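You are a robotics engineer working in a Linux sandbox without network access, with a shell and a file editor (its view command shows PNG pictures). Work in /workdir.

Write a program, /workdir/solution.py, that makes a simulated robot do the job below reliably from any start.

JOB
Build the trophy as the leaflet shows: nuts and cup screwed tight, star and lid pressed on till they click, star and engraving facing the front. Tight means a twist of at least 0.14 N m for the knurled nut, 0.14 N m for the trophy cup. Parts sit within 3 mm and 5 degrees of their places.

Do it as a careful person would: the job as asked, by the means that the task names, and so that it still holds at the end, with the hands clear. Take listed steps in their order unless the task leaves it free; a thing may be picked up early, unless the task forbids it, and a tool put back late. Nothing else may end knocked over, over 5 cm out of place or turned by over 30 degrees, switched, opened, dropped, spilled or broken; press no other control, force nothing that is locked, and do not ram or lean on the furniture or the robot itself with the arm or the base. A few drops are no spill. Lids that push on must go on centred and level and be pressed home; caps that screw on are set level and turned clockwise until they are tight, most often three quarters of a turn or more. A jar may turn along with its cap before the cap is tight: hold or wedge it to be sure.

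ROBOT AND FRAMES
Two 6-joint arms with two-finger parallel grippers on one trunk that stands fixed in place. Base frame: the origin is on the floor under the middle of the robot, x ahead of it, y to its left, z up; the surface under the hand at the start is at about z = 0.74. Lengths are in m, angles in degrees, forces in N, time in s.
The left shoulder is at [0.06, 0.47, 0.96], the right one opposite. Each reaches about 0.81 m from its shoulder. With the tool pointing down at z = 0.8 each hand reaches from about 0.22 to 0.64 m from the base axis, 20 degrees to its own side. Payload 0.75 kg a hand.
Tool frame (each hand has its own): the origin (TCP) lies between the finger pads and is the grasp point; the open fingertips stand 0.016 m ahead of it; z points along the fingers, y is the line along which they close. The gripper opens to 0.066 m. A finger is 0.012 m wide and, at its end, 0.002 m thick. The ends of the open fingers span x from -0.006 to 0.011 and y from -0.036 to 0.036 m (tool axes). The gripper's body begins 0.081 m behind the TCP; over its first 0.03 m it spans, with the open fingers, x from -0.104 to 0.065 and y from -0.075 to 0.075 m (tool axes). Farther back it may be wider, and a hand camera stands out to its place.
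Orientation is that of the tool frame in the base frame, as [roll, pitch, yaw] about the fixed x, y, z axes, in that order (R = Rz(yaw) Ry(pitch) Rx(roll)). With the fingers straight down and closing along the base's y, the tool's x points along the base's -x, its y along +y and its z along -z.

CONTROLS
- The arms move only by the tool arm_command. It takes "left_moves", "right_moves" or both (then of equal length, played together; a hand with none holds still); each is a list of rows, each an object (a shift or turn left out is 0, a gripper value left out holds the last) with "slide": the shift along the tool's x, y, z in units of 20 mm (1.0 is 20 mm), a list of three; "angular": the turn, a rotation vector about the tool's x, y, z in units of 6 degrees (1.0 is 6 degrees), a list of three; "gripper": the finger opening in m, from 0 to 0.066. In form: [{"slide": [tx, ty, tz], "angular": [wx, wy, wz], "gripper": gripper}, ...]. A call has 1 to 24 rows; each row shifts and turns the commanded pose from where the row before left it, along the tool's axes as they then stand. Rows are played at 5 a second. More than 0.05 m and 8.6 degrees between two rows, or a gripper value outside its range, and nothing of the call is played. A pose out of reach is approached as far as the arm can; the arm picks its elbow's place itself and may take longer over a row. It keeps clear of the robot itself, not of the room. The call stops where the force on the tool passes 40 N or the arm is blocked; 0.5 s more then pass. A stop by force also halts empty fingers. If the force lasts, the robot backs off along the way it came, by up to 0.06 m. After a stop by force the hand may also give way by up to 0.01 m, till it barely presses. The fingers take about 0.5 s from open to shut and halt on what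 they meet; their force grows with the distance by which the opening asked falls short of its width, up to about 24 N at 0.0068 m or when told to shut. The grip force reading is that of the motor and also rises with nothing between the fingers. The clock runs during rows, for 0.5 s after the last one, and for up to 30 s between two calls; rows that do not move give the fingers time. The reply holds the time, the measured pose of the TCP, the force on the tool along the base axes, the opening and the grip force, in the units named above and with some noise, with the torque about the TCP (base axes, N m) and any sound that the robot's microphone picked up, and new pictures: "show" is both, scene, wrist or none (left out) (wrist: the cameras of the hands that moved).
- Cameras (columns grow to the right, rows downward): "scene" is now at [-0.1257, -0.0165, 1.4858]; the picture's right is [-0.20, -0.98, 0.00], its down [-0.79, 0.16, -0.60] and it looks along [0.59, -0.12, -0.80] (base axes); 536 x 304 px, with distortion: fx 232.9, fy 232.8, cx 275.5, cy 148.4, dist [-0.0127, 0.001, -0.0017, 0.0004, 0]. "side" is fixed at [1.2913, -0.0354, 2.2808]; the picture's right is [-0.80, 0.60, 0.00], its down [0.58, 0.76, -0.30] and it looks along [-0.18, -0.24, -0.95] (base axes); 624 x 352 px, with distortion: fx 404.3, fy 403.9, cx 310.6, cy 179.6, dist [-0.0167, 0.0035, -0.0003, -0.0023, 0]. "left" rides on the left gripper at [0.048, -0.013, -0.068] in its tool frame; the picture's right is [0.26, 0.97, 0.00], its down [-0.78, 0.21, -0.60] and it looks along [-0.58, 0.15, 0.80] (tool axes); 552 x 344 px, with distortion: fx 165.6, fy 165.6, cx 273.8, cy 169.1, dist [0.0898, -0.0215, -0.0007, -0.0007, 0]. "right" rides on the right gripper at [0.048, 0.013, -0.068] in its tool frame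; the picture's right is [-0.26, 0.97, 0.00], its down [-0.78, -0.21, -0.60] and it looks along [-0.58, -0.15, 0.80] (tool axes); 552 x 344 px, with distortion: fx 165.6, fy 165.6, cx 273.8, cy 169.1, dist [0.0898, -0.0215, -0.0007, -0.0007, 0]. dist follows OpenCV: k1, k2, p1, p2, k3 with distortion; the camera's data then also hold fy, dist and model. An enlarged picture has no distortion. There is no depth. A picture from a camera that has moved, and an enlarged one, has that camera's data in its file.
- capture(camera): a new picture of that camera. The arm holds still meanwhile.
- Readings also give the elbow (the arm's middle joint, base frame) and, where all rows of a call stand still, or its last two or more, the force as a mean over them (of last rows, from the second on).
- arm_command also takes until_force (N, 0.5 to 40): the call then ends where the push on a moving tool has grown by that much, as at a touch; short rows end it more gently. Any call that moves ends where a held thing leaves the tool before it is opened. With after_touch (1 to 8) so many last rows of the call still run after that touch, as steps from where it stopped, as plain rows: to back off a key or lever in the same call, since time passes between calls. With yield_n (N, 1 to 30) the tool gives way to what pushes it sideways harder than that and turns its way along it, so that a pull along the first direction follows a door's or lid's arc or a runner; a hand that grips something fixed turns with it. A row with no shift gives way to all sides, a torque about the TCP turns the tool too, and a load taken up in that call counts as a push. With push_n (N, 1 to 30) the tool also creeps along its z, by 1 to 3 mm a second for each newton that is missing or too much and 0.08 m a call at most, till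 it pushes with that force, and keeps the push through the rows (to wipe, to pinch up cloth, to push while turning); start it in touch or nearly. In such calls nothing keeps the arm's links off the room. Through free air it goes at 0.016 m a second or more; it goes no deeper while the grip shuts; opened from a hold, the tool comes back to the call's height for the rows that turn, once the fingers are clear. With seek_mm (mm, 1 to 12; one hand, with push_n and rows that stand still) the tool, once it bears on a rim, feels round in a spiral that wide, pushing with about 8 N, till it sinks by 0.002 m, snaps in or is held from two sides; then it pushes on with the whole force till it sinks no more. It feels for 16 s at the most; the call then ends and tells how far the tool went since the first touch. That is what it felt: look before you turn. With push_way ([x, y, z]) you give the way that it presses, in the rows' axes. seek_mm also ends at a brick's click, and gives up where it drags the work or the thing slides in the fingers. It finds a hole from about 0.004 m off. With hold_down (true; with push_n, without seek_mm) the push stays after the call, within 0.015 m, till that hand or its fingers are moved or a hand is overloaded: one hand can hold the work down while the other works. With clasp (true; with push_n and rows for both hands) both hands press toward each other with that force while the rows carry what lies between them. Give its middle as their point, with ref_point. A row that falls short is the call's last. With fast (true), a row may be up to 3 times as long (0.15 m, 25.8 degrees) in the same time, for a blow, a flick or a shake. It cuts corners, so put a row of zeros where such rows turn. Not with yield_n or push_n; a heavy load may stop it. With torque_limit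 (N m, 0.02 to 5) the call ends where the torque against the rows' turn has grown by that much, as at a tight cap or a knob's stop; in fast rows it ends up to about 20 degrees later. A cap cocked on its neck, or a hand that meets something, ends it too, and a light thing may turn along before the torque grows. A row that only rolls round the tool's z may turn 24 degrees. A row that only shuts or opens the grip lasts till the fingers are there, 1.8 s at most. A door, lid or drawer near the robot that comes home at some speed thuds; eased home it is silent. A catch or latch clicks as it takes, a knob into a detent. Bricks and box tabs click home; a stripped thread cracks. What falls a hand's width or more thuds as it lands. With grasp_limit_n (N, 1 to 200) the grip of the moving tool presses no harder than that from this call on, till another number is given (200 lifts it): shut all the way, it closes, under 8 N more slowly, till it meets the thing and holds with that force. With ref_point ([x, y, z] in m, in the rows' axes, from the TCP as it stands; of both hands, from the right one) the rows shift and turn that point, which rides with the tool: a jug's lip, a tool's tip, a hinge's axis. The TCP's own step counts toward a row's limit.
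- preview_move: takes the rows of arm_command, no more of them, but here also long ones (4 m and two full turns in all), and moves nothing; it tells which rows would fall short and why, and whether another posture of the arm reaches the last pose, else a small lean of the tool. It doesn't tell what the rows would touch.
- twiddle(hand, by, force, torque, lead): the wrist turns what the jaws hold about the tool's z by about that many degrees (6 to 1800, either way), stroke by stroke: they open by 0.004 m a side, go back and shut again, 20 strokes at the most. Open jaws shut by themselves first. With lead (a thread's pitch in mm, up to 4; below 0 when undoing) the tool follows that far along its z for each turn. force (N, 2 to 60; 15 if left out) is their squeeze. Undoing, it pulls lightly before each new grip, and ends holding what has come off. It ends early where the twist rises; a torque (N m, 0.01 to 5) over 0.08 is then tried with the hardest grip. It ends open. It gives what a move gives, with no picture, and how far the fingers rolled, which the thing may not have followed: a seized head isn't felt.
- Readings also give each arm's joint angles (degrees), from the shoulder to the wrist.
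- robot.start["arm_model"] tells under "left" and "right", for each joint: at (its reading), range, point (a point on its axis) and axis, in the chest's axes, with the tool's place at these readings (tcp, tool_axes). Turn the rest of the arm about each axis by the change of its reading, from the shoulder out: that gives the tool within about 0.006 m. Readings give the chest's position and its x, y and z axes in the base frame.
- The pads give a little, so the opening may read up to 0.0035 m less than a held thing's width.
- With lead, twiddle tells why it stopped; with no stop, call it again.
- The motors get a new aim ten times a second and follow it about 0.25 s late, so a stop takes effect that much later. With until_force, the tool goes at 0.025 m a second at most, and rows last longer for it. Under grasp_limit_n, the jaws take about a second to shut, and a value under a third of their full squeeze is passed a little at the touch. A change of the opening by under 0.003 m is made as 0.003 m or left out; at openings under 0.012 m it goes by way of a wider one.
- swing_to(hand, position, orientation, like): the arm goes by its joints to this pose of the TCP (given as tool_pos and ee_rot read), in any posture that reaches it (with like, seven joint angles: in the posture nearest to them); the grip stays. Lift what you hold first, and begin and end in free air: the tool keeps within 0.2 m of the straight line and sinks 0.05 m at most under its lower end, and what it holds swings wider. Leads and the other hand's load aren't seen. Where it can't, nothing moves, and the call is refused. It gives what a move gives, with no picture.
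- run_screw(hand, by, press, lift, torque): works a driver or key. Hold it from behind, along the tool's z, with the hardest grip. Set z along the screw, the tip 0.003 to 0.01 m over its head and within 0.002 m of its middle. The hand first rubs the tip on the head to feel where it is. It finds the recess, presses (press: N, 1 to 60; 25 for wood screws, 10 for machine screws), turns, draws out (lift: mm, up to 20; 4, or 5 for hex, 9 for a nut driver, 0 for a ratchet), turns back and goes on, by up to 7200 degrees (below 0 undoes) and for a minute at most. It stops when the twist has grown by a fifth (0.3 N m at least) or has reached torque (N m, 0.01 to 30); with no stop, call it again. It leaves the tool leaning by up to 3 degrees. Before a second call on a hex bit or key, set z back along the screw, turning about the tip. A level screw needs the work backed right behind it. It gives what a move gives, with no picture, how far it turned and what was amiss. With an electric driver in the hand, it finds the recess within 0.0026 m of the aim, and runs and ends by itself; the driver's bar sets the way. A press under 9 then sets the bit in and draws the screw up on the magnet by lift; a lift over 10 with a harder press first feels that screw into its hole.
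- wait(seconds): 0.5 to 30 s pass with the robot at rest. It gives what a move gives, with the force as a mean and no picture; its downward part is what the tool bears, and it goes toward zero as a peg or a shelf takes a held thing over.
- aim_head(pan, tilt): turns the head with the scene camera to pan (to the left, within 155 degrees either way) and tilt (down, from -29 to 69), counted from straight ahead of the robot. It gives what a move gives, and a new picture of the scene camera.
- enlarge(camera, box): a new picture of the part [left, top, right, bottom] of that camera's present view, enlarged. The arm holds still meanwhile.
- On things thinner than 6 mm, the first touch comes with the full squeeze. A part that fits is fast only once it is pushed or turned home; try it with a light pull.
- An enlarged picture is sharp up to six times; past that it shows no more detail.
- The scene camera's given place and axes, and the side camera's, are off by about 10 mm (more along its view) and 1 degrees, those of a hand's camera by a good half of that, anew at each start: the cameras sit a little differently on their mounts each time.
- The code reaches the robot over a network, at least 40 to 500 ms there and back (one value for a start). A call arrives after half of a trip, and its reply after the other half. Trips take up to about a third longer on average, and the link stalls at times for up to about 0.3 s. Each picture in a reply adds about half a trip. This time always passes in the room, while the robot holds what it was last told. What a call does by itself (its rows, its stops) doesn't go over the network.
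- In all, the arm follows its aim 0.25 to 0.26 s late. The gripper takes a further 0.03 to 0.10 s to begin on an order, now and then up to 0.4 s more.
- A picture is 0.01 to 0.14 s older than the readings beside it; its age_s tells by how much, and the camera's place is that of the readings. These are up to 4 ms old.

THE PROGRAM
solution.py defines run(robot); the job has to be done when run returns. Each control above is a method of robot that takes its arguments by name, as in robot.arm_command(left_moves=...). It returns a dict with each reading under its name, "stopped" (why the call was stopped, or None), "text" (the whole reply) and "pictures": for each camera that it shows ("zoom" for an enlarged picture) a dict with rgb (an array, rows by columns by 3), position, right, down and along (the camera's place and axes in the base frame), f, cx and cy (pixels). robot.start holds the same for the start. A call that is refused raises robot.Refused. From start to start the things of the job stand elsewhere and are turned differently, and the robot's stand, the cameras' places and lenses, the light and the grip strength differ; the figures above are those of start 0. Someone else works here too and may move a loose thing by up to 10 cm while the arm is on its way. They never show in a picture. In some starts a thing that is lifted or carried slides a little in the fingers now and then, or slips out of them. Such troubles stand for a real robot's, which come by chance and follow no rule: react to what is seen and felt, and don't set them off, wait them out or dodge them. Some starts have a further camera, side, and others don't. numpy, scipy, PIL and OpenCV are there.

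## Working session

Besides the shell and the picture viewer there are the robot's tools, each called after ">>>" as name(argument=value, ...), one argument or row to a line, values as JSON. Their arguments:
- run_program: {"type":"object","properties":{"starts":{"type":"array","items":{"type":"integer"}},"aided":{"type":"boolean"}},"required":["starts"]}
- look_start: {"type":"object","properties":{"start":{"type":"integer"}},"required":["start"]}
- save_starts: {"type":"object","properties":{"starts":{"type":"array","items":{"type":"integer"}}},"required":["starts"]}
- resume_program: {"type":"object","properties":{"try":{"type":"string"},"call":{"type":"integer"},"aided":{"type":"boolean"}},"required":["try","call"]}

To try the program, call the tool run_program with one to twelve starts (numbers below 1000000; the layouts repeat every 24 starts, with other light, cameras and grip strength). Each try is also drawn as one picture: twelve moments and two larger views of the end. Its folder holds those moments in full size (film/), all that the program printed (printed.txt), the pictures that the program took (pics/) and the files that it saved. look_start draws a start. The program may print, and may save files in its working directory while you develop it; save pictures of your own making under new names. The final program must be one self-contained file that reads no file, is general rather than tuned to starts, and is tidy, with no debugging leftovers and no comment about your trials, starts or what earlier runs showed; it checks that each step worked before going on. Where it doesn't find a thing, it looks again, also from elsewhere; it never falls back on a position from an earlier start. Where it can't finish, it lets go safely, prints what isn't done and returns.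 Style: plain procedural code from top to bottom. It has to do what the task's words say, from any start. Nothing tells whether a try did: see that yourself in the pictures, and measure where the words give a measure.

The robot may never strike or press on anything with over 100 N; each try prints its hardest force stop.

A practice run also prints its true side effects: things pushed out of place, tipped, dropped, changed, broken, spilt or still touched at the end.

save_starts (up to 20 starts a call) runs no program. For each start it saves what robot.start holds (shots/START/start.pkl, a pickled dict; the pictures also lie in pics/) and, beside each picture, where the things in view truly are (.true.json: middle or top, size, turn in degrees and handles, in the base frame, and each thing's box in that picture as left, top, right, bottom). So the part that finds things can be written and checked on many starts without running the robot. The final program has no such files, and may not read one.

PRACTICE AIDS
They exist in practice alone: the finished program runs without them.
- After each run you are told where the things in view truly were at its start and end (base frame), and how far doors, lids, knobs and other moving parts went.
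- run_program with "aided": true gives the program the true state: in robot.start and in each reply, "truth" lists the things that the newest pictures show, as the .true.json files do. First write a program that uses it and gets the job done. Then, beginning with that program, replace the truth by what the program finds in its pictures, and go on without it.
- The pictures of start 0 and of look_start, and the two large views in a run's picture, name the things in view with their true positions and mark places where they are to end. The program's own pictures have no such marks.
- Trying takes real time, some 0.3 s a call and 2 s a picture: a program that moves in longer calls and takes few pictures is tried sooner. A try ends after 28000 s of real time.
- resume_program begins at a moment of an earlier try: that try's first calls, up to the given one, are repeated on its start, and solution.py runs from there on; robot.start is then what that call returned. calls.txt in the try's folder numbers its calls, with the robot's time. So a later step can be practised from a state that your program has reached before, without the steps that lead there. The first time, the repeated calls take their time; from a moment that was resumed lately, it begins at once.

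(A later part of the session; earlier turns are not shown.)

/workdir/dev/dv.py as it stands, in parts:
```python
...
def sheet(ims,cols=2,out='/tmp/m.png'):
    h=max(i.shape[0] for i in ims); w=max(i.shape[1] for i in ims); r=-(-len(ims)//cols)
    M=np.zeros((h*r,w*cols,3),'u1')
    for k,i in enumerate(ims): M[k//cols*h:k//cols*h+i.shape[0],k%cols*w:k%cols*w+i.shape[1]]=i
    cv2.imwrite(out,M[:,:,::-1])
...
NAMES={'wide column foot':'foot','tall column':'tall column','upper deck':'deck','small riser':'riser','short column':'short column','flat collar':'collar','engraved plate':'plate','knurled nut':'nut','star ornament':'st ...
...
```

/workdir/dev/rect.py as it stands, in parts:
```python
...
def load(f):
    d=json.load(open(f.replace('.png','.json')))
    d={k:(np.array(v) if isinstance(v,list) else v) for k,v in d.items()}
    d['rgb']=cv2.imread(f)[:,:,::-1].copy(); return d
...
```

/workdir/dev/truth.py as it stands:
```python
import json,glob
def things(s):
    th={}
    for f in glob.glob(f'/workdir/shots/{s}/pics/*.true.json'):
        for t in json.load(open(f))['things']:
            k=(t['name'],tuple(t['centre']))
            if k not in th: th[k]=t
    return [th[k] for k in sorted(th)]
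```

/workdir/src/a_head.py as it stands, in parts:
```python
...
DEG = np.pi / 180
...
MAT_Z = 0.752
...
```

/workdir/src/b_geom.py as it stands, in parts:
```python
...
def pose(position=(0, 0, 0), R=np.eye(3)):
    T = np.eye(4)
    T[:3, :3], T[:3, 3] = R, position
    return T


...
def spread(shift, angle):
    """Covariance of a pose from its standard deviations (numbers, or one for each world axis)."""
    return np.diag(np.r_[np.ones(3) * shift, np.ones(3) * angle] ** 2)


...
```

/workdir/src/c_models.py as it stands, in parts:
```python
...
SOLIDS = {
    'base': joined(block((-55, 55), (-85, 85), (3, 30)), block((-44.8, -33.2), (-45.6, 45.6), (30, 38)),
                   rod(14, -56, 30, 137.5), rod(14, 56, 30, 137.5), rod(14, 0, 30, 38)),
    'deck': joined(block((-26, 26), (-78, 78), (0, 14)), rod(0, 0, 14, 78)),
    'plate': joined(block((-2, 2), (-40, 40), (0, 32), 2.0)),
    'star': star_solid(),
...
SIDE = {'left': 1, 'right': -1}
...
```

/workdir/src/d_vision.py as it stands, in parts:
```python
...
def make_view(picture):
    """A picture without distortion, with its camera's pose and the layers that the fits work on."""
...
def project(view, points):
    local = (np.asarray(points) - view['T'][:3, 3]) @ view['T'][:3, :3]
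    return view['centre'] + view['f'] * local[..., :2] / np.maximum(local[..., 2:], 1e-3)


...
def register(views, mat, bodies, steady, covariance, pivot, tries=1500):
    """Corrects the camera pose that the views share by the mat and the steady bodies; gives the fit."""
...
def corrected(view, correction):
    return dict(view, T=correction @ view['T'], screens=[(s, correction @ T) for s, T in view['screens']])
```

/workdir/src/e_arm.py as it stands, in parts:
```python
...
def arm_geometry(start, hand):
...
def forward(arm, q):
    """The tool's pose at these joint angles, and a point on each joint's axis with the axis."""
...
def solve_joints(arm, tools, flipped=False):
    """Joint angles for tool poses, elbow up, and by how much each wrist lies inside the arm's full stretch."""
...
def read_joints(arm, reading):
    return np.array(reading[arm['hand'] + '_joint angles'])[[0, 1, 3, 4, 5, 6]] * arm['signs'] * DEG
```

>>> run_program(
  starts=[0],
  aided=true,
)

```text
start 0: the program ran to its end; ended at 62 s after 65 calls; force stops 0; side effects: none; picture: runs/011_start0/film.png
truly, at the start (base frame, m): wide column foot middle [0.444, 0.095, 0.758], turned 33.0 degrees; tall column middle [0.547, 0.231, 0.787], turned -118.0 degrees; wide column foot middle [0.429, -0.122, 0.754], turned 104.0 degrees; tall column middle [0.371, -0.241, 0.756], turned -91.0 degrees; upper deck middle [0.69, 0.225, 0.799], turned -90.0 degrees; small riser middle [0.695, -0.158, 0.759], turned 49.0 degrees; short column middle [0.624, -0.409, 0.768], turned -72.0 degrees; flat collar middle [0.498, -0.429, 0.756], turned -110.0 degrees; engraved plate middle [0.595, 0.235, 0.768], turned -90.0 degrees; knurled nut middle [0.5, 0.185, 0.758], turned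 -90.0 degrees; knurled nut middle [0.5, -0.315, 0.758], turned -90.0 degrees; star ornament middle [0.421, -0.003, 0.749], turned -7.0 degrees; trophy cup middle [0.695, -0.265, 0.785], turned -90.0 degrees; trophy lid middle [0.695, -0.375, 0.771], turned -90.0 degrees; trophy base middle [0.56, -0.065, 0.821], turned -90.0 degrees
truly, at the end (base frame, m): wide column foot middle [0.444, 0.095, 0.758], turned 33.0 degrees; tall column middle [0.547, 0.231, 0.787], turned -118.0 degrees; wide column foot middle [0.429, -0.122, 0.754], turned 104.0 degrees; tall column middle [0.371, -0.241, 0.756], turned -91.0 degrees; upper deck middle [0.69, 0.225, 0.799], turned -90.0 degrees; small riser middle [0.695, -0.158, 0.759], turned 49.0 degrees; short column middle [0.624, -0.409, 0.768], turned -72.0 degrees; flat collar middle [0.498, -0.429, 0.756], turned -110.0 degrees; engraved plate middle [0.595, 0.235, 0.768], turned -90.0 degrees; knurled nut middle [0.5, 0.185, 0.758], turned -90.0 degrees; knurled nut middle [0.5, -0.315, 0.758], turned -90.0 degrees; star ornament middle [0.421, -0.003, 0.749], turned -7.0 degrees; trophy cup middle [0.695, -0.265, 0.785], turned -90.0 degrees; trophy lid middle [0.695, -0.375, 0.771], turned -90.0 degrees; trophy base middle [0.56, -0.065, 0.821], turned -90.0 degrees; red job board middle [0.705, -0.065, 0.75], turned -90.0 degrees
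 -1.07  0.07  0.19 -0.39 -0.06] d [ -0.7  -0.8 -12.2] [-7.0, -4.4, -5.7] [0.21, -0.23, -0.02]
up     41.8 lag [-0.07 -1.13  0.28  0.19 -0.54 -0.05] d [ -0.5  -0.5 -11.9] [-9.6, -6.3, -5.3] [0.21, -0.28, 0.02]
up     42.6 lag [-0.07 -1.19  0.39  0.18 -0.69 -0.05] d [ -0.4  -0.3 -11.5] [-9.7, -6.8, -6.1] [0.18, -0.26, -0.03]
up     43.4 lag [ 0.03 -1.24  0.3   0.18 -0.54 -0.04] d [ -0.4  -0.4 -12.7] [-6.6, -4.5, -4.5] [0.21, -0.25, -0.01]
up     44.3 lag [ 0.03 -1.3   0.2   0.18 -0.69 -0.04] d [ -0.8  -0.6 -13.8] [-8.2, -5.1, -6.9] [0.2, -0.24, -0.04]
up     45.1 lag [-0.07 -1.35  0.3   0.17 -0.74 -0.03] d [ -0.6  -0.5 -13.7] [-8.0, -6.8, -6.4] [0.23, -0.24, 0.01]
side   49.6 lag [-0.06 -0.15  1.61  0.2  -1.06  0.24] d [3.8 2.2 7.1] [5.5, 3.2, 4.9] [-0.12, 0.34, 0.01]
push   50.5 lag [ 0.01  0.05  0.82  0.2  -0.67  0.31] d [2.2 0.5 4.6] [-7.5, -4.9, 3.1] [0.04, 0.07, 0.05]
push   51.3 lag [ 0.07 -0.14  0.61  0.2  -0.47  0.37] d [ 1.6 -0.3  1.8] [-21.4, -12.9, 2.7] [0.24, -0.3, -0.03]
push   52.1 lag [ 0.02 -0.12  0.58  0.2  -0.36  0.32] d [ 1.5 -0.2  1.5] [-20.8, -13.9, 0.4] [0.2, -0.25, -0.01]
push   52.9 lag [ 0.08 -0.08  0.62  0.2  -0.44  0.28] d [ 1.5 -0.3  2.1] [-21.3, -14.6, 0.9] [0.25, -0.26, -0.01]
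push   53.7 lag [ 0.04 -0.14  0.54  0.2  -0.4   0.34] d [ 1.1 -0.4  1.1] [-21.1, -14.7, 1.3] [0.23, -0.26, 0.0]
push   54.5 lag [ 0.09 -0.08  0.44  0.2  -0.35  0.29] d [ 1.3 -0.6  1.6] [-22.8, -14.9, 0.8] [0.24, -0.27, 0.01]
push   55.4 lag [ 0.05 -0.11  0.5   0.2  -0.39  0.35] d [ 1.  -0.4  1.9] [-22.2, -15.6, 0.9] [0.25, -0.26, 0.02]
push   56.2 lag [-0.   -0.12  0.54  0.2  -0.42  0.3 ] d [ 1.2 -0.3  1.1] [-22.6, -15.0, 0.9] [0.25, -0.25, 0.03]
push   57.0 lag [ 0.15 -0.12  0.55  0.2  -0.43  0.35] d [ 1.3 -1.3  1.3] [-22.4, -15.9, 2.3] [0.23, -0.22, 0.03]
push   57.8 lag [ 0.4  -0.3   0.62  0.4  -0.72  0.4 ] d [ 2.4 -4.3  0.9] [-22.8, -18.0, 1.9] [0.14, -0.29, 0.03]
push   58.6 lag [ 0.64 -0.27  0.56  0.4  -0.89  0.54] d [ 3.3 -7.1  0.7] [-24.0, -20.8, 0.9] [0.23, -0.2, 0.06]
push   59.4 lag [ 0.89 -0.41  0.75  0.5  -1.34  0.59] d [ 4.1 -9.7  0.2] [-27.9, -23.2, 3.5] [0.2, -0.21, 0.03]
push   60.2 lag [ 1.13 -0.23  0.5   0.6  -1.27  0.63] d [  4.8 -12.5   0.1] [-28.2, -25.0, 3.5] [0.14, -0.19, 0.06]
push   61.1 lag [ 1.28 -0.33  0.4   0.7  -1.47  0.68] d [  5.7 -15.5  -0.3] [-29.3, -26.6, 4.6] [0.21, -0.16, 0.06]
[{'name': 'trophy base', 'centre': [0.56, -0.065, 0.821], 'size': [0.17, 0.11, 0.137], 'yaw': -90.0, 'tilt': 0, 'foot_top_z': [0.752, 0.889]}]
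```

```bash
cd /workdir; cat runs/011_start0/printed.txt | head -42
```

```text
move   2.0 lag [ 0.13  0.31 -0.21  0.22 -1.09 -0.3 ] d [-2.4 -3.7 -0.1] [-15.0, -10.6, -1.8] [-0.19, 0.27, 0.02]
wait   3.1 lag [ 0.13  0.11  0.09  0.22 -0.99 -0.3 ] d [-1.2 -2.5  0.3] [-14.9, -9.9, -1.4] [-0.17, 0.3, -0.01]
wait   4.2 lag [ 0.13  0.11  0.19  0.22 -0.99 -0.2 ] d [-1.  -2.2  0.5] [-13.0, -9.2, 0.1] [-0.14, 0.32, 0.02]
wait   5.3 lag [ 0.13  0.11  0.19  0.22 -0.99 -0.2 ] d [-0.8 -2.   0.7] [-12.0, -8.8, -0.4] [-0.14, 0.21, -0.02]
wait   6.4 lag [ 0.13  0.11  0.29  0.22 -0.89 -0.2 ] d [-0.7 -1.9  1.1] [-10.8, -7.2, 0.0] [-0.13, 0.22, 0.0]
wait   7.5 lag [ 0.13  0.01  0.29  0.22 -0.89 -0.2 ] d [-0.6 -1.8  1.2] [-9.9, -7.1, -1.2] [-0.09, 0.19, -0.05]
still  8.3 lag [ 0.13  0.01  0.29  0.22 -0.89 -0.2 ] d [-0.5 -1.7  1.3] [-9.6, -6.3, 0.0] [-0.1, 0.16, -0.02]
still  9.2 lag [ 0.03  0.01  0.39  0.22 -0.89 -0.2 ] d [-0.5 -1.6  1.3] [-8.9, -5.5, 1.1] [-0.1, 0.17, -0.02]
still  10.0 lag [ 0.03  0.01  0.39  0.22 -0.89 -0.2 ] d [-0.4 -1.5  1.4] [-8.2, -5.8, -0.1] [-0.13, 0.17, -0.02]
still  10.8 lag [ 0.03  0.01  0.39  0.22 -0.89 -0.2 ] d [-0.3 -1.4  1.4] [-8.8, -5.9, 0.5] [-0.1, 0.17, -0.03]
still  11.6 lag [ 0.03  0.01  0.39  0.22 -0.89 -0.2 ] d [ 0.  -1.4  1.1] [-7.2, -5.8, 0.6] [-0.08, 0.14, -0.02]
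wait   17.2 lag [ 0.03 -0.09  0.49  0.22 -0.89 -0.2 ] d [ 0.2 -1.   0.9] [-5.3, -4.1, 1.1] [-0.05, 0.11, -0.03]
down   18.1 lag [ 0.03 -0.04  0.6   0.23 -1.05 -0.21] d [ 0.2 -0.9  1.8] [-5.9, -5.9, 1.0] [-0.04, 0.16, 0.0]
down   18.9 lag [ 0.03  0.01  0.71  0.23 -1.01 -0.21] d [ 0.3 -0.6  3. ] [2.0, 1.4, 4.0] [-0.2, 0.32, 0.0]
down   19.7 lag [ 0.03  0.06  0.82  0.23 -0.97 -0.21] d [ 0.6 -0.3  4.1] [1.1, -0.3, 5.4] [-0.21, 0.32, -0.01]
down   20.5 lag [ 0.03  0.01  0.93  0.23 -1.03 -0.22] d [ 0.8 -0.2  5. ] [0.1, 0.3, 4.3] [-0.22, 0.34, -0.04]
down   21.3 lag [ 0.03  0.06  0.94  0.24 -0.99 -0.22] d [1.2 0.1 6.1] [4.8, 2.1, 6.4] [-0.17, 0.31, -0.02]
down   22.1 lag [ 0.03  0.11  0.75  0.24 -0.85 -0.22] d [ 0.9 -0.3  5.1] [5.2, 3.2, 4.2] [-0.19, 0.3, -0.05]
down   23.0 lag [ 0.03  0.16  0.86  0.24 -1.01 -0.23] d [ 0.8 -0.4  5.7] [4.4, 3.1, 5.0] [-0.19, 0.31, -0.02]
down   23.8 lag [ 0.03  0.21  0.77  0.24 -0.87 -0.23] d [ 1.  -0.2  6.4] [4.7, 2.7, 5.5] [-0.24, 0.34, -0.01]
down   24.6 lag [ 0.03  0.26  0.77  0.25 -0.93 -0.23] d [ 0.8 -0.2  6.4] [3.8, 3.0, 5.4] [-0.2, 0.32, 0.01]
down   25.4 lag [ 0.03  0.21  0.78  0.25 -0.88 -0.24] d [ 0.8 -0.3  5.9] [2.5, 0.4, 5.2] [-0.19, 0.33, 0.03]
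down   26.2 lag [ 0.03  0.27  0.58  0.25 -0.84 -0.24] d [ 0.4 -0.4  5.7] [4.5, 4.0, 6.0] [-0.22, 0.29, 0.0]
down   27.0 lag [ 0.03  0.12  0.69  0.25 -1.   -0.24] d [ 0.5 -0.4  4.6] [-2.1, -2.2, 2.4] [-0.19, 0.21, -0.01]
up     27.8 lag [ 0.03  0.04  0.53  0.25 -0.76 -0.24] d [ 0.5 -0.4  2.8] [-4.4, -3.1, 2.8] [-0.05, 0.08, -0.04]
up     28.7 lag [ 0.03 -0.04  0.37  0.25 -0.53 -0.23] d [ 0.4 -0.4  1.2] [-7.8, -5.0, -1.2] [0.18, -0.26, -0.02]
up     29.5 lag [ 0.03 -0.12  0.21  0.24 -0.49 -0.23] d [-0.3 -1.  -0.9] [-10.7, -7.1, -1.1] [0.23, -0.26, -0.02]
up     30.3 lag [ 0.03 -0.19  0.05  0.24 -0.45 -0.22] d [-0.6 -1.2 -2.6] [-7.3, -5.7, -1.3] [0.19, -0.22, -0.01]
up     31.1 lag [ 0.03 -0.27 -0.01  0.23 -0.41 -0.22] d [-1.1 -1.1 -4.2] [-12.2, -7.4, -3.5] [0.19, -0.31, 0.0]
up     31.9 lag [ 0.03 -0.44  0.02  0.23 -0.47 -0.21] d [-1.  -1.2 -5.1] [-12.3, -9.6, -4.9] [0.2, -0.24, -0.01]
up     32.7 lag [ 0.03 -0.51  0.06  0.23 -0.53 -0.11] d [-0.9 -1.  -5.9] [-13.2, -8.6, -4.4] [0.17, -0.23, 0.01]
up     33.6 lag [ 0.03 -0.59 -0.11  0.22 -0.39 -0.1 ] d [-1.  -1.1 -7.3] [-13.2, -8.4, -3.9] [0.23, -0.27, 0.02]
up     34.5 lag [ 0.03 -0.66  0.01  0.22 -0.55 -0.1 ] d [-1.1 -1.4 -7.9] [-11.4, -7.7, -5.1] [0.24, -0.28, 0.0]
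up     35.3 lag [ 0.03 -0.73  0.04  0.22 -0.51 -0.09] d [-0.9 -0.8 -7.9] [-8.4, -5.6, -3.4] [0.18, -0.23, -0.05]
up     36.1 lag [ 0.03 -0.79 -0.03  0.21 -0.47 -0.09] d [-1.2 -0.9 -9.2] [-8.8, -4.5, -3.9] [0.2, -0.28, 0.03]
up     36.9 lag [ 0.03 -0.86 -0.01  0.21 -0.52 -0.08] d [-1.  -1.1 -9.7] [-9.8, -7.7, -5.9] [0.21, -0.26, 0.0]
up     37.7 lag [ 0.03 -0.82 -0.09  0.2  -0.38 -0.08] d [ -1.   -1.1 -10.8] [-11.3, -8.0, -6.6] [0.24, -0.24, 0.03]
up     38.5 lag [-0.07 -0.89  0.13  0.2  -0.53 -0.07] d [ -0.8  -0.8 -10. ] [-10.0, -7.6, -4.6] [0.2, -0.26, 0.03]
up     39.3 lag [-0.07 -0.95 -0.06  0.2  -0.49 -0.07] d [ -1.2  -1.1 -11.6] [-7.6, -5.2, -4.9] [0.24, -0.26, 0.01]
up     40.2 lag [ 0.03 -1.01  0.16  0.19 -0.54 -0.06] d [ -0.6  -0.7 -10.9] [-10.2, -7.0, -5.3] [0.21, -0.26, 0.0]
up     41.0 lag [-0.07 -1.07  0.07  0.19 -0.39 -0.06] d [ -0.7  -0.8 -12.2] [-7.0, -4.4, -5.7] [0.21, -0.23, -0.02]
up     41.8 lag [-0.07 -1.13  0.28  0.19 -0.54 -0.05] d [ -0.5  -0.5 -11.9] [-9.6, -6.3, -5.3] [0.21, -0.28, 0.02]
```

```bash
cd /workdir; cat > dev/m12.py <<'E'
from dv import *
D=pickle.load(open('runs/010_start5/log.pkl','rb'))
for h in SIDE:
    arm=arm_geometry(D['start'],h); L=[];TAU=[];G=[]
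    for kind,cmd,r in D['moves']:
        qc=solve_joints(arm,cmd[h])[0]; q=read_joints(arm,r); T,pts,ax=forward(arm,q)
        J=np.r_[np.cross(ax,T[:3,3]-pts).T,ax.T]; TAU.append(J.T@np.r_[r[h+'_ft_force'],r[h+'_ft_torque']]); L.append((qc-q)/DEG)
    L=np.array(L);TAU=np.array(TAU)
    for j in range(6):
        A=np.c_[TAU[:,j],np.ones(len(L))]; x=np.linalg.lstsq(A,L[:,j],rcond=None)[0]; x2=np.polyfit(L[:,j],TAU[:,j],1)
        print(h,j,'deg/Nm',x.round(3),'inv',round(1/x2[0],3),'rms',(A@x-L[:,j]).std().round(3),'lag sd',L[:,j].std().round(2),'tau range',TAU[:,j].min().round(2),TAU[:,j].max().round(2))
E
python dev/m12.py
```

```text
left 0 deg/Nm [-0.17 -0.22] inv -1.194 rms 0.166 lag sd 0.18 tau range -1.04 1.16
left 1 deg/Nm [-0.12 -0.37] inv -2.281 rms 0.896 lag sd 0.92 tau range -2.59 3.23
left 2 deg/Nm [-0.11 -0.12] inv -0.167 rms 0.272 lag sd 0.48 tau range -4.86 5.23
left 3 deg/Nm [-0.82  0.87] inv -3.149 rms 0.299 lag sd 0.35 tau range -0.61 0.54
left 4 deg/Nm [ 0.04 -0.1 ] inv 0.662 rms 0.331 lag sd 0.34 tau range -3.1 3.25
left 5 deg/Nm [-0.62 -0.41] inv -48.687 rms 0.295 lag sd 0.3 tau range -0.12 0.1
right 0 deg/Nm [-0.12  0.07] inv -1.391 rms 0.147 lag sd 0.15 tau range -0.9 0.75
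right 1 deg/Nm [-0.05 -0.56] inv -2.912 rms 0.955 lag sd 0.96 tau range -3.63 4.4
right 2 deg/Nm [-0.1  -0.01] inv -0.161 rms 0.348 lag sd 0.55 tau range -6.12 6.59
right 3 deg/Nm [-0.22 -0.43] inv -10.157 rms 0.256 lag sd 0.26 tau range -0.34 0.35
right 4 deg/Nm [-0.01 -0.21] inv -1.286 rms 0.329 lag sd 0.33 tau range -4.49 4.86
right 5 deg/Nm [-3.47  0.18] inv -10.76 rms 0.244 lag sd 0.3 tau range -0.09 0.09
```

```bash
cd /workdir
cat > dev/m13.py <<'E'
from dv import *
ims=[]
for s in (10,6,1):
    D=pickle.load(open(f'runs/010_start{s}/log.pkl','rb')); P=D['scene']
    ims+=[P[k]['rgb'] for k in (7,6,5,4,3,2)]
sheet(ims,3)
E
python dev/m13.py
```

```text
(no output)
```

View /tmp/m.png

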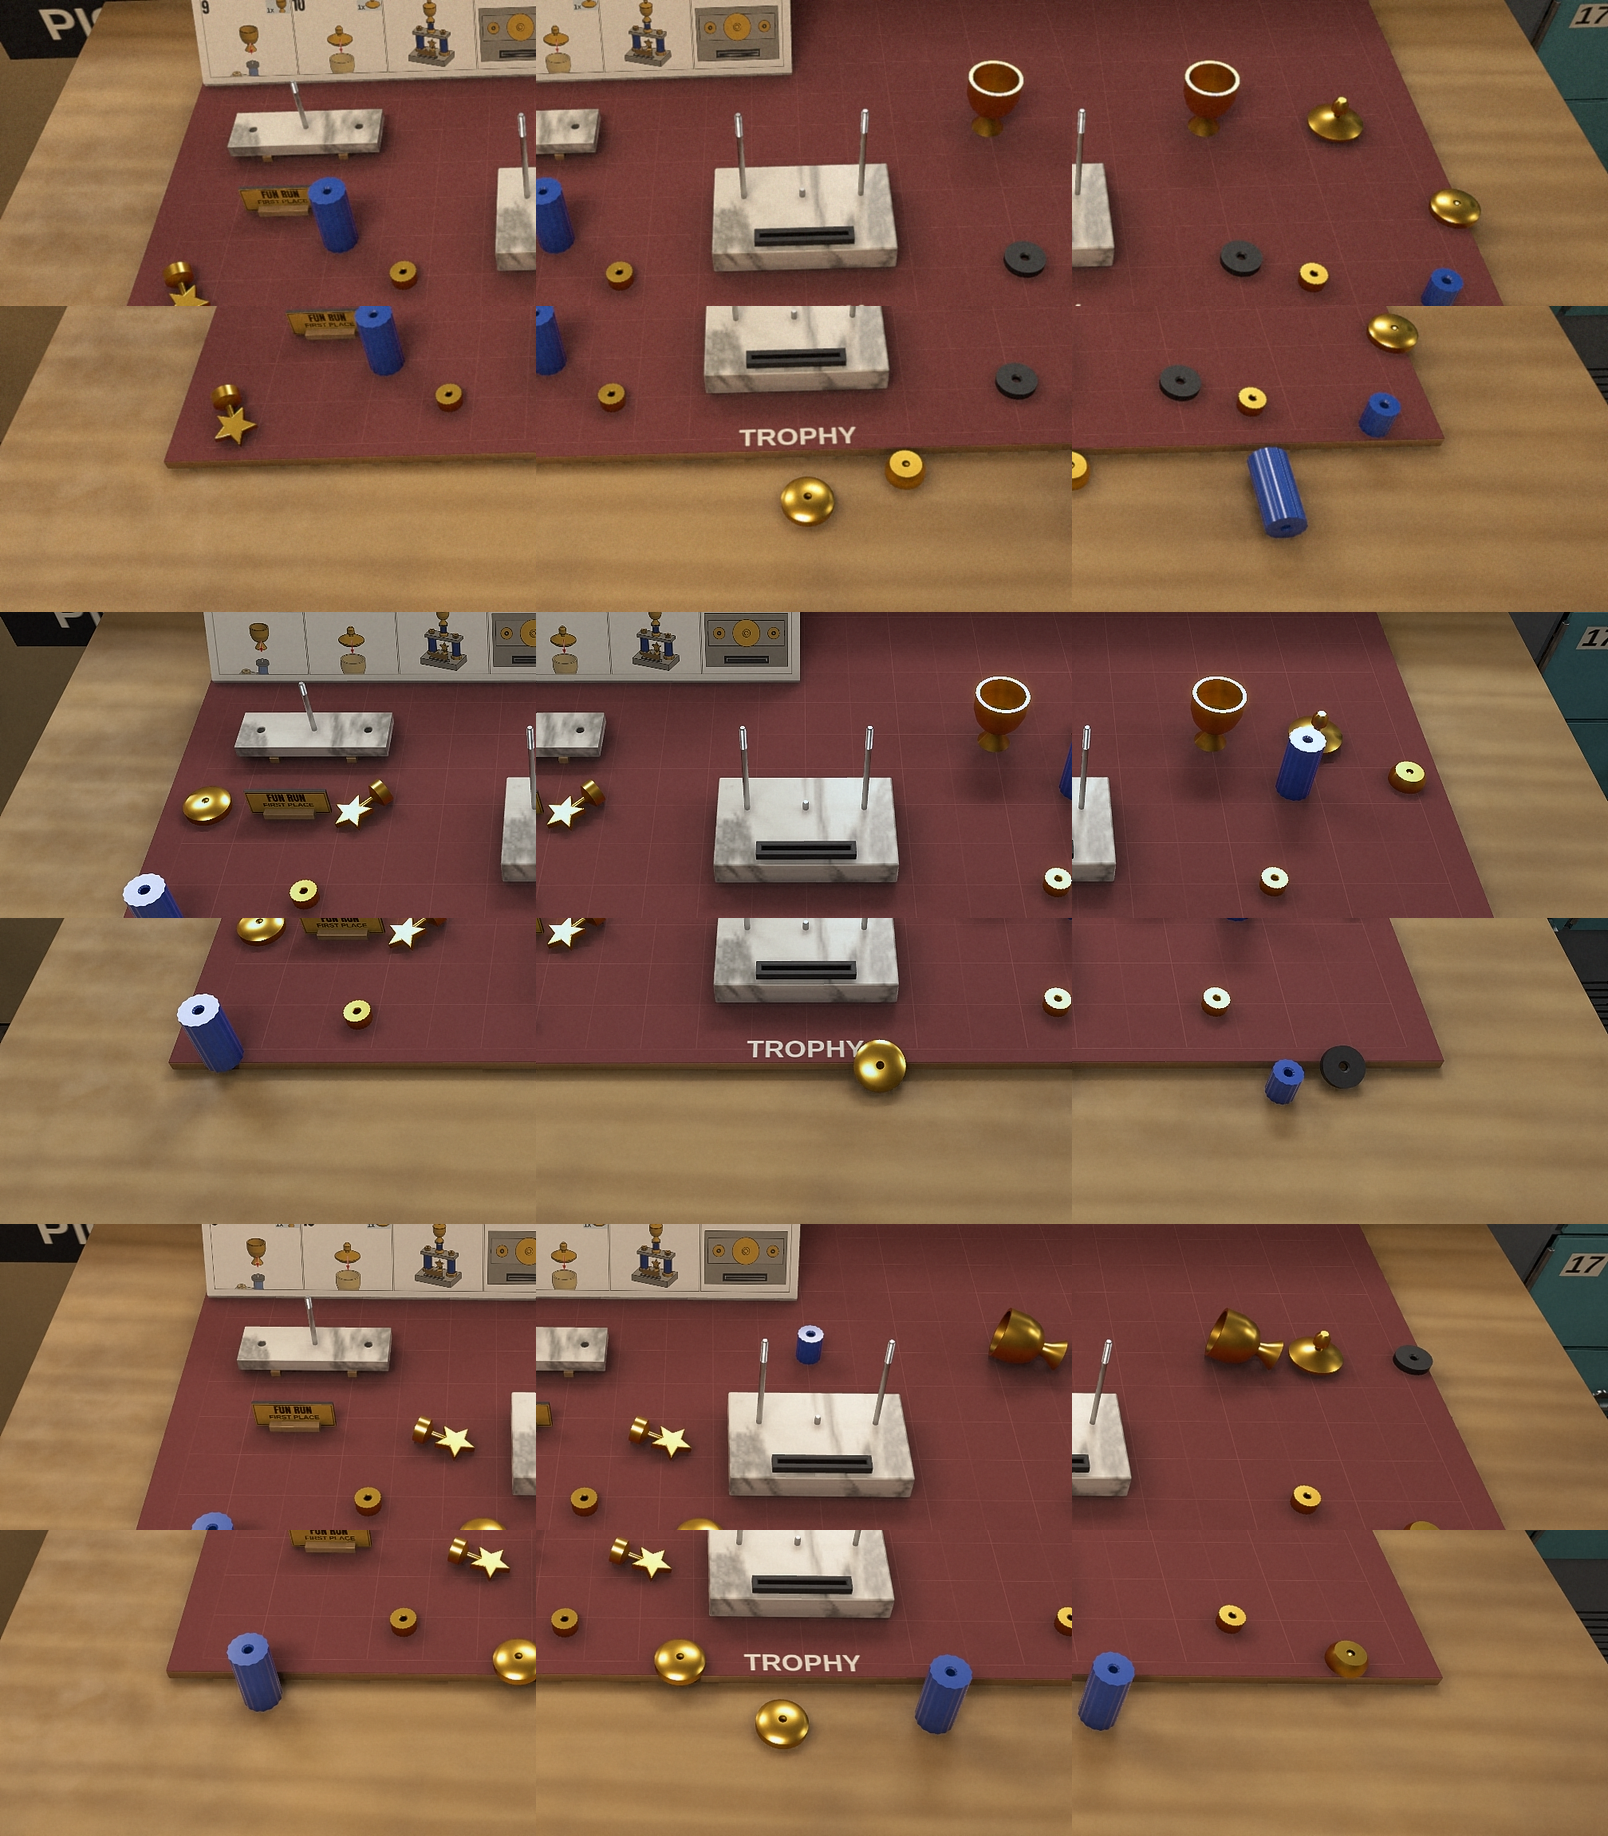

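```bash
cd /workdir; cat > dev/m14.py <<'E'
from dv import *
from truth import things
def stitched(pictures):
    first=pictures[0]; axes=lambda p:np.array([p['right'],p['down'],p['along']])
    K=lambda p:np.array([[p['f'],0,p['cx']],[0,p['f'],p['cy']],[0,0,1]])
    maps=[K(first)@axes(first)@np.linalg.inv(K(p)@axes(p)) for p in pictures]
    h,w=first['rgb'].shape[:2]
    c=np.vstack([cv2.perspectiveTransform(np.array([[[0,0],[w,0],[w,h],[0,h]]],float),H)[0] for H in maps]); lo=c.min(0); size=(c.max(0)-lo).astype(int)
    wt=np.outer(np.minimum(np.arange(h),np.arange(h)[::-1]).clip(0,30),np.minimum(np.arange(w),np.arange(w)[::-1]).clip(0,30)).astype('f4')
    tot=0
    for p,H in zip(pictures,maps):
        tot=tot+cv2.warpPerspective(np.dstack([p['rgb']*wt[...,None],wt]).astype('f4'),np.array([[1,0,-lo[0]],[0,1,-lo[1]],[0,0,1]])@H,tuple(size))
    return dict(first,rgb=(tot[...,:3]/np.maximum(tot[...,3:],1e-3)).clip(0,255).astype('u1'),cx=first['cx']-lo[0],cy=first['cy']-lo[1])
ims=[];L=[]
for s in (0,1,3,4,5,6,7,8,10,11,12,13):
    D=pickle.load(open(f'runs/010_start{s}/log.pkl','rb')); P=D['scene']; v=make_view(stitched(P[2:]))
    if s==0: print([(p['f'],p['cx'],p['cy'],p['along']) for p in P[1:4]],v['size'])
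    th=things(s); pl=[t for t in th if 'plate' in t['name']][0]['centre']; b=np.array([pl[0]-.035,pl[1]-.3]); mat=pose([b[0]+.145,b[1],MAT_Z])
    bodies=[(SOLIDS['base'],pose([*b,MAT_Z]))]
    f=register([v],mat,bodies,bodies,spread(.012,1*DEG),np.r_[b,MAT_Z],4000); v=corrected(v,f['correction'])
    C=cv2.GaussianBlur(v['colour'],(0,0),1)
    def col(p,r=3):
        x,y=project(v,p).astype(int); return np.median(C[y-r:y+r+1,x-r:x+r+1].reshape(-1,3),0)
    m=col([b[0]+.17,b[1]-.08,MAT_Z],10); o={'wood':col([b[0]-.2,b[1]+.4,.74],15),'wood2':col([b[0]+.1,b[1]-.5,.74],15),'marble':col([b[0],b[1]-.02,.782],10)}
    for t in th:
        n=NAMES.get(t['name'])
        if n in('collar','short column','plate','cup','foot'): o[n]=col(np.array(t['centre'])+[0,.01*(n=='collar'),0],4 if n=='collar' else 8)
    print(s,f['share'].round(2),'mat',m,' '.join('%s %s'%(k[:6],(o[k]-m).round(2)) for k in sorted(o)))
    c=project(v,[b[0]+.26,b[1]+.15,.80]).astype(int); L.append(cv2.resize(v['rgb'][max(c[1]-50,0):c[1]+50,c[0]-70:c[0]+70],None,fx=2,fy=2))
    if s in(0,7): ims.append(v['rgb'])
sheet(ims,1); sheet(L,6,'/tmp/a.png')
E
python dev/m14.py
```

```text
[(395.6, 245.6, 167.6, array([ 0.67,  0.  , -0.74])), (997.0, -151.8, 78.6, array([ 0.67,  0.  , -0.74])), (996.4, 207.9, 79.4, array([ 0.67,  0.  , -0.74]))] [1254  479]
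0 0.75 mat [3.3  0.52 0.07] collar [-0.12 -0.48 -0.04] cup [-0.57  0.28  1.06] foot [ 0.11 -0.26  0.86] marble [ 0.61 -0.52 -0.07] plate [ 0.07 -0.8  -0.65] short  [-0.3  -0.7  -0.72] wood [ 0.33 -0.31  0.28] wood2 [ 0.23 -0.3   0.3 ]
1 0.75 mat [3.13 0.56 0.07] collar [-0.11 -0.51 -0.03] cup [-0.37 -0.2   0.99] foot [ 0.12 -0.28  0.92] marble [ 0.66 -0.51  0.01] plate [-0.18 -0.21  0.64] short  [-0.21 -0.68 -0.67] wood [ 0.34 -0.33  0.31] wood2 [ 0.23 -0.31  0.32]
3 0.75 mat [3.16 0.55 0.04] collar [-0.07 -0.51 -0.02] cup [-0.5   0.21  0.98] foot [ 0.19 -0.29  0.89] marble [ 0.57 -0.49  0.03] plate [-0.3  -0.22  0.7 ] short  [-0.05 -0.99 -0.69] wood [ 0.35 -0.33  0.31] wood2 [ 0.25 -0.32  0.31]
4 0.75 mat [3.26 0.58 0.09] collar [ 0.06 -0.48 -0.01] cup [-0.29 -0.11  1.09] foot [ 0.13 -0.33  0.74] marble [ 0.63 -0.58 -0.05] plate [-0.3  -0.2   0.57] short  [-0.24 -0.59 -0.59] wood [ 0.3  -0.33  0.29] wood2 [ 0.25 -0.33  0.3 ]
5 0.77 mat [3.24 0.58 0.09] collar [-0.11 -0.5  -0.02] cup [-0.53  0.23  1.02] foot [ 0.4  -0.48  0.4 ] marble [ 0.59 -0.49  0.03] plate [-0.23 -0.2   0.56] short  [-0.07 -0.7  -0.6 ] wood [ 0.34 -0.32  0.31] wood2 [ 0.24 -0.31  0.31]
6 0.76 mat [3.12 0.51 0.02] collar [-0.3  -0.49 -0.02] cup [-0.52  0.16  1.  ] foot [ 0.4  -0.4   0.56] marble [ 0.63 -0.5   0.02] plate [-0.28 -0.22  0.55] short  [-0.07 -0.76 -0.57] wood [ 0.28 -0.33  0.29] wood2 [ 0.27 -0.32  0.3 ]
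7 0.76 mat [3.16 0.57 0.08] collar [ 0.03 -0.51 -0.02] cup [-0.33 -0.15  1.07] foot [ 0.47 -0.45  0.44] marble [ 0.57 -0.49  0.03] plate [-0.29 -0.2   0.65] short  [-0.28 -0.83 -0.7 ] wood [ 0.34 -0.33  0.31] wood2 [ 0.24 -0.32  0.31]
8 0.75 mat [3.27 0.56 0.12] collar [-0.12 -0.52 -0.03] cup [-0.09 -0.18  1.05] foot [ 0.38 -0.46  0.44] marble [ 0.56 -0.51  0.01] plate [-0.23 -0.21  0.72] short  [-0.25 -0.75 -0.71] wood [ 0.36 -0.34  0.28] wood2 [ 0.23 -0.33  0.33]
10 0.75 mat [3.1  0.55 0.08] collar [-0.05 -0.52 -0.03] cup [-0.51  0.3   0.84] foot [ 0.07 -0.32  0.81] marble [ 0.62 -0.49  0.02] plate [-0.13 -0.2   0.75] short  [-0.11 -0.8  -0.66] wood [ 0.36 -0.32  0.3 ] wood2 [ 0.23 -0.3   0.32]
11 0.74 mat [3.21 0.59 0.1 ] collar [-0.02 -0.53 -0.02] cup [-0.29 -0.17  1.04] foot [ 0.3  -0.4   0.58] marble [ 0.63 -0.55 -0.  ] plate [-0.21 -0.23  0.76] short  [ 0.05 -0.79 -0.54] wood [ 0.36 -0.36  0.3 ] wood2 [ 0.27 -0.34  0.3 ]
12 0.79 mat [3.08 0.56 0.05] collar [-0.04 -0.49 -0.04] cup [-0.28 -0.05  1.31] foot [ 0.12 -0.25  0.88] marble [ 0.56 -0.47  0.04] plate [-0.26 -0.23  0.51] short  [-0.05 -0.81 -0.61] wood [ 0.35 -0.32  0.32] wood2 [ 0.24 -0.29  0.31]
13 0.76 mat [3.28 0.54 0.02] collar [-0.03 -0.51 -0.04] cup [-0.16 -0.15  1.02] foot [ 0.33 -0.43  0.57] marble [ 0.55 -0.49  0.04] plate [-0.22 -0.23  0.7 ] short  [-0.18 -0.82 -0.68] wood [ 0.33 -0.33  0.32] wood2 [ 0.24 -0.33  0.32]
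```

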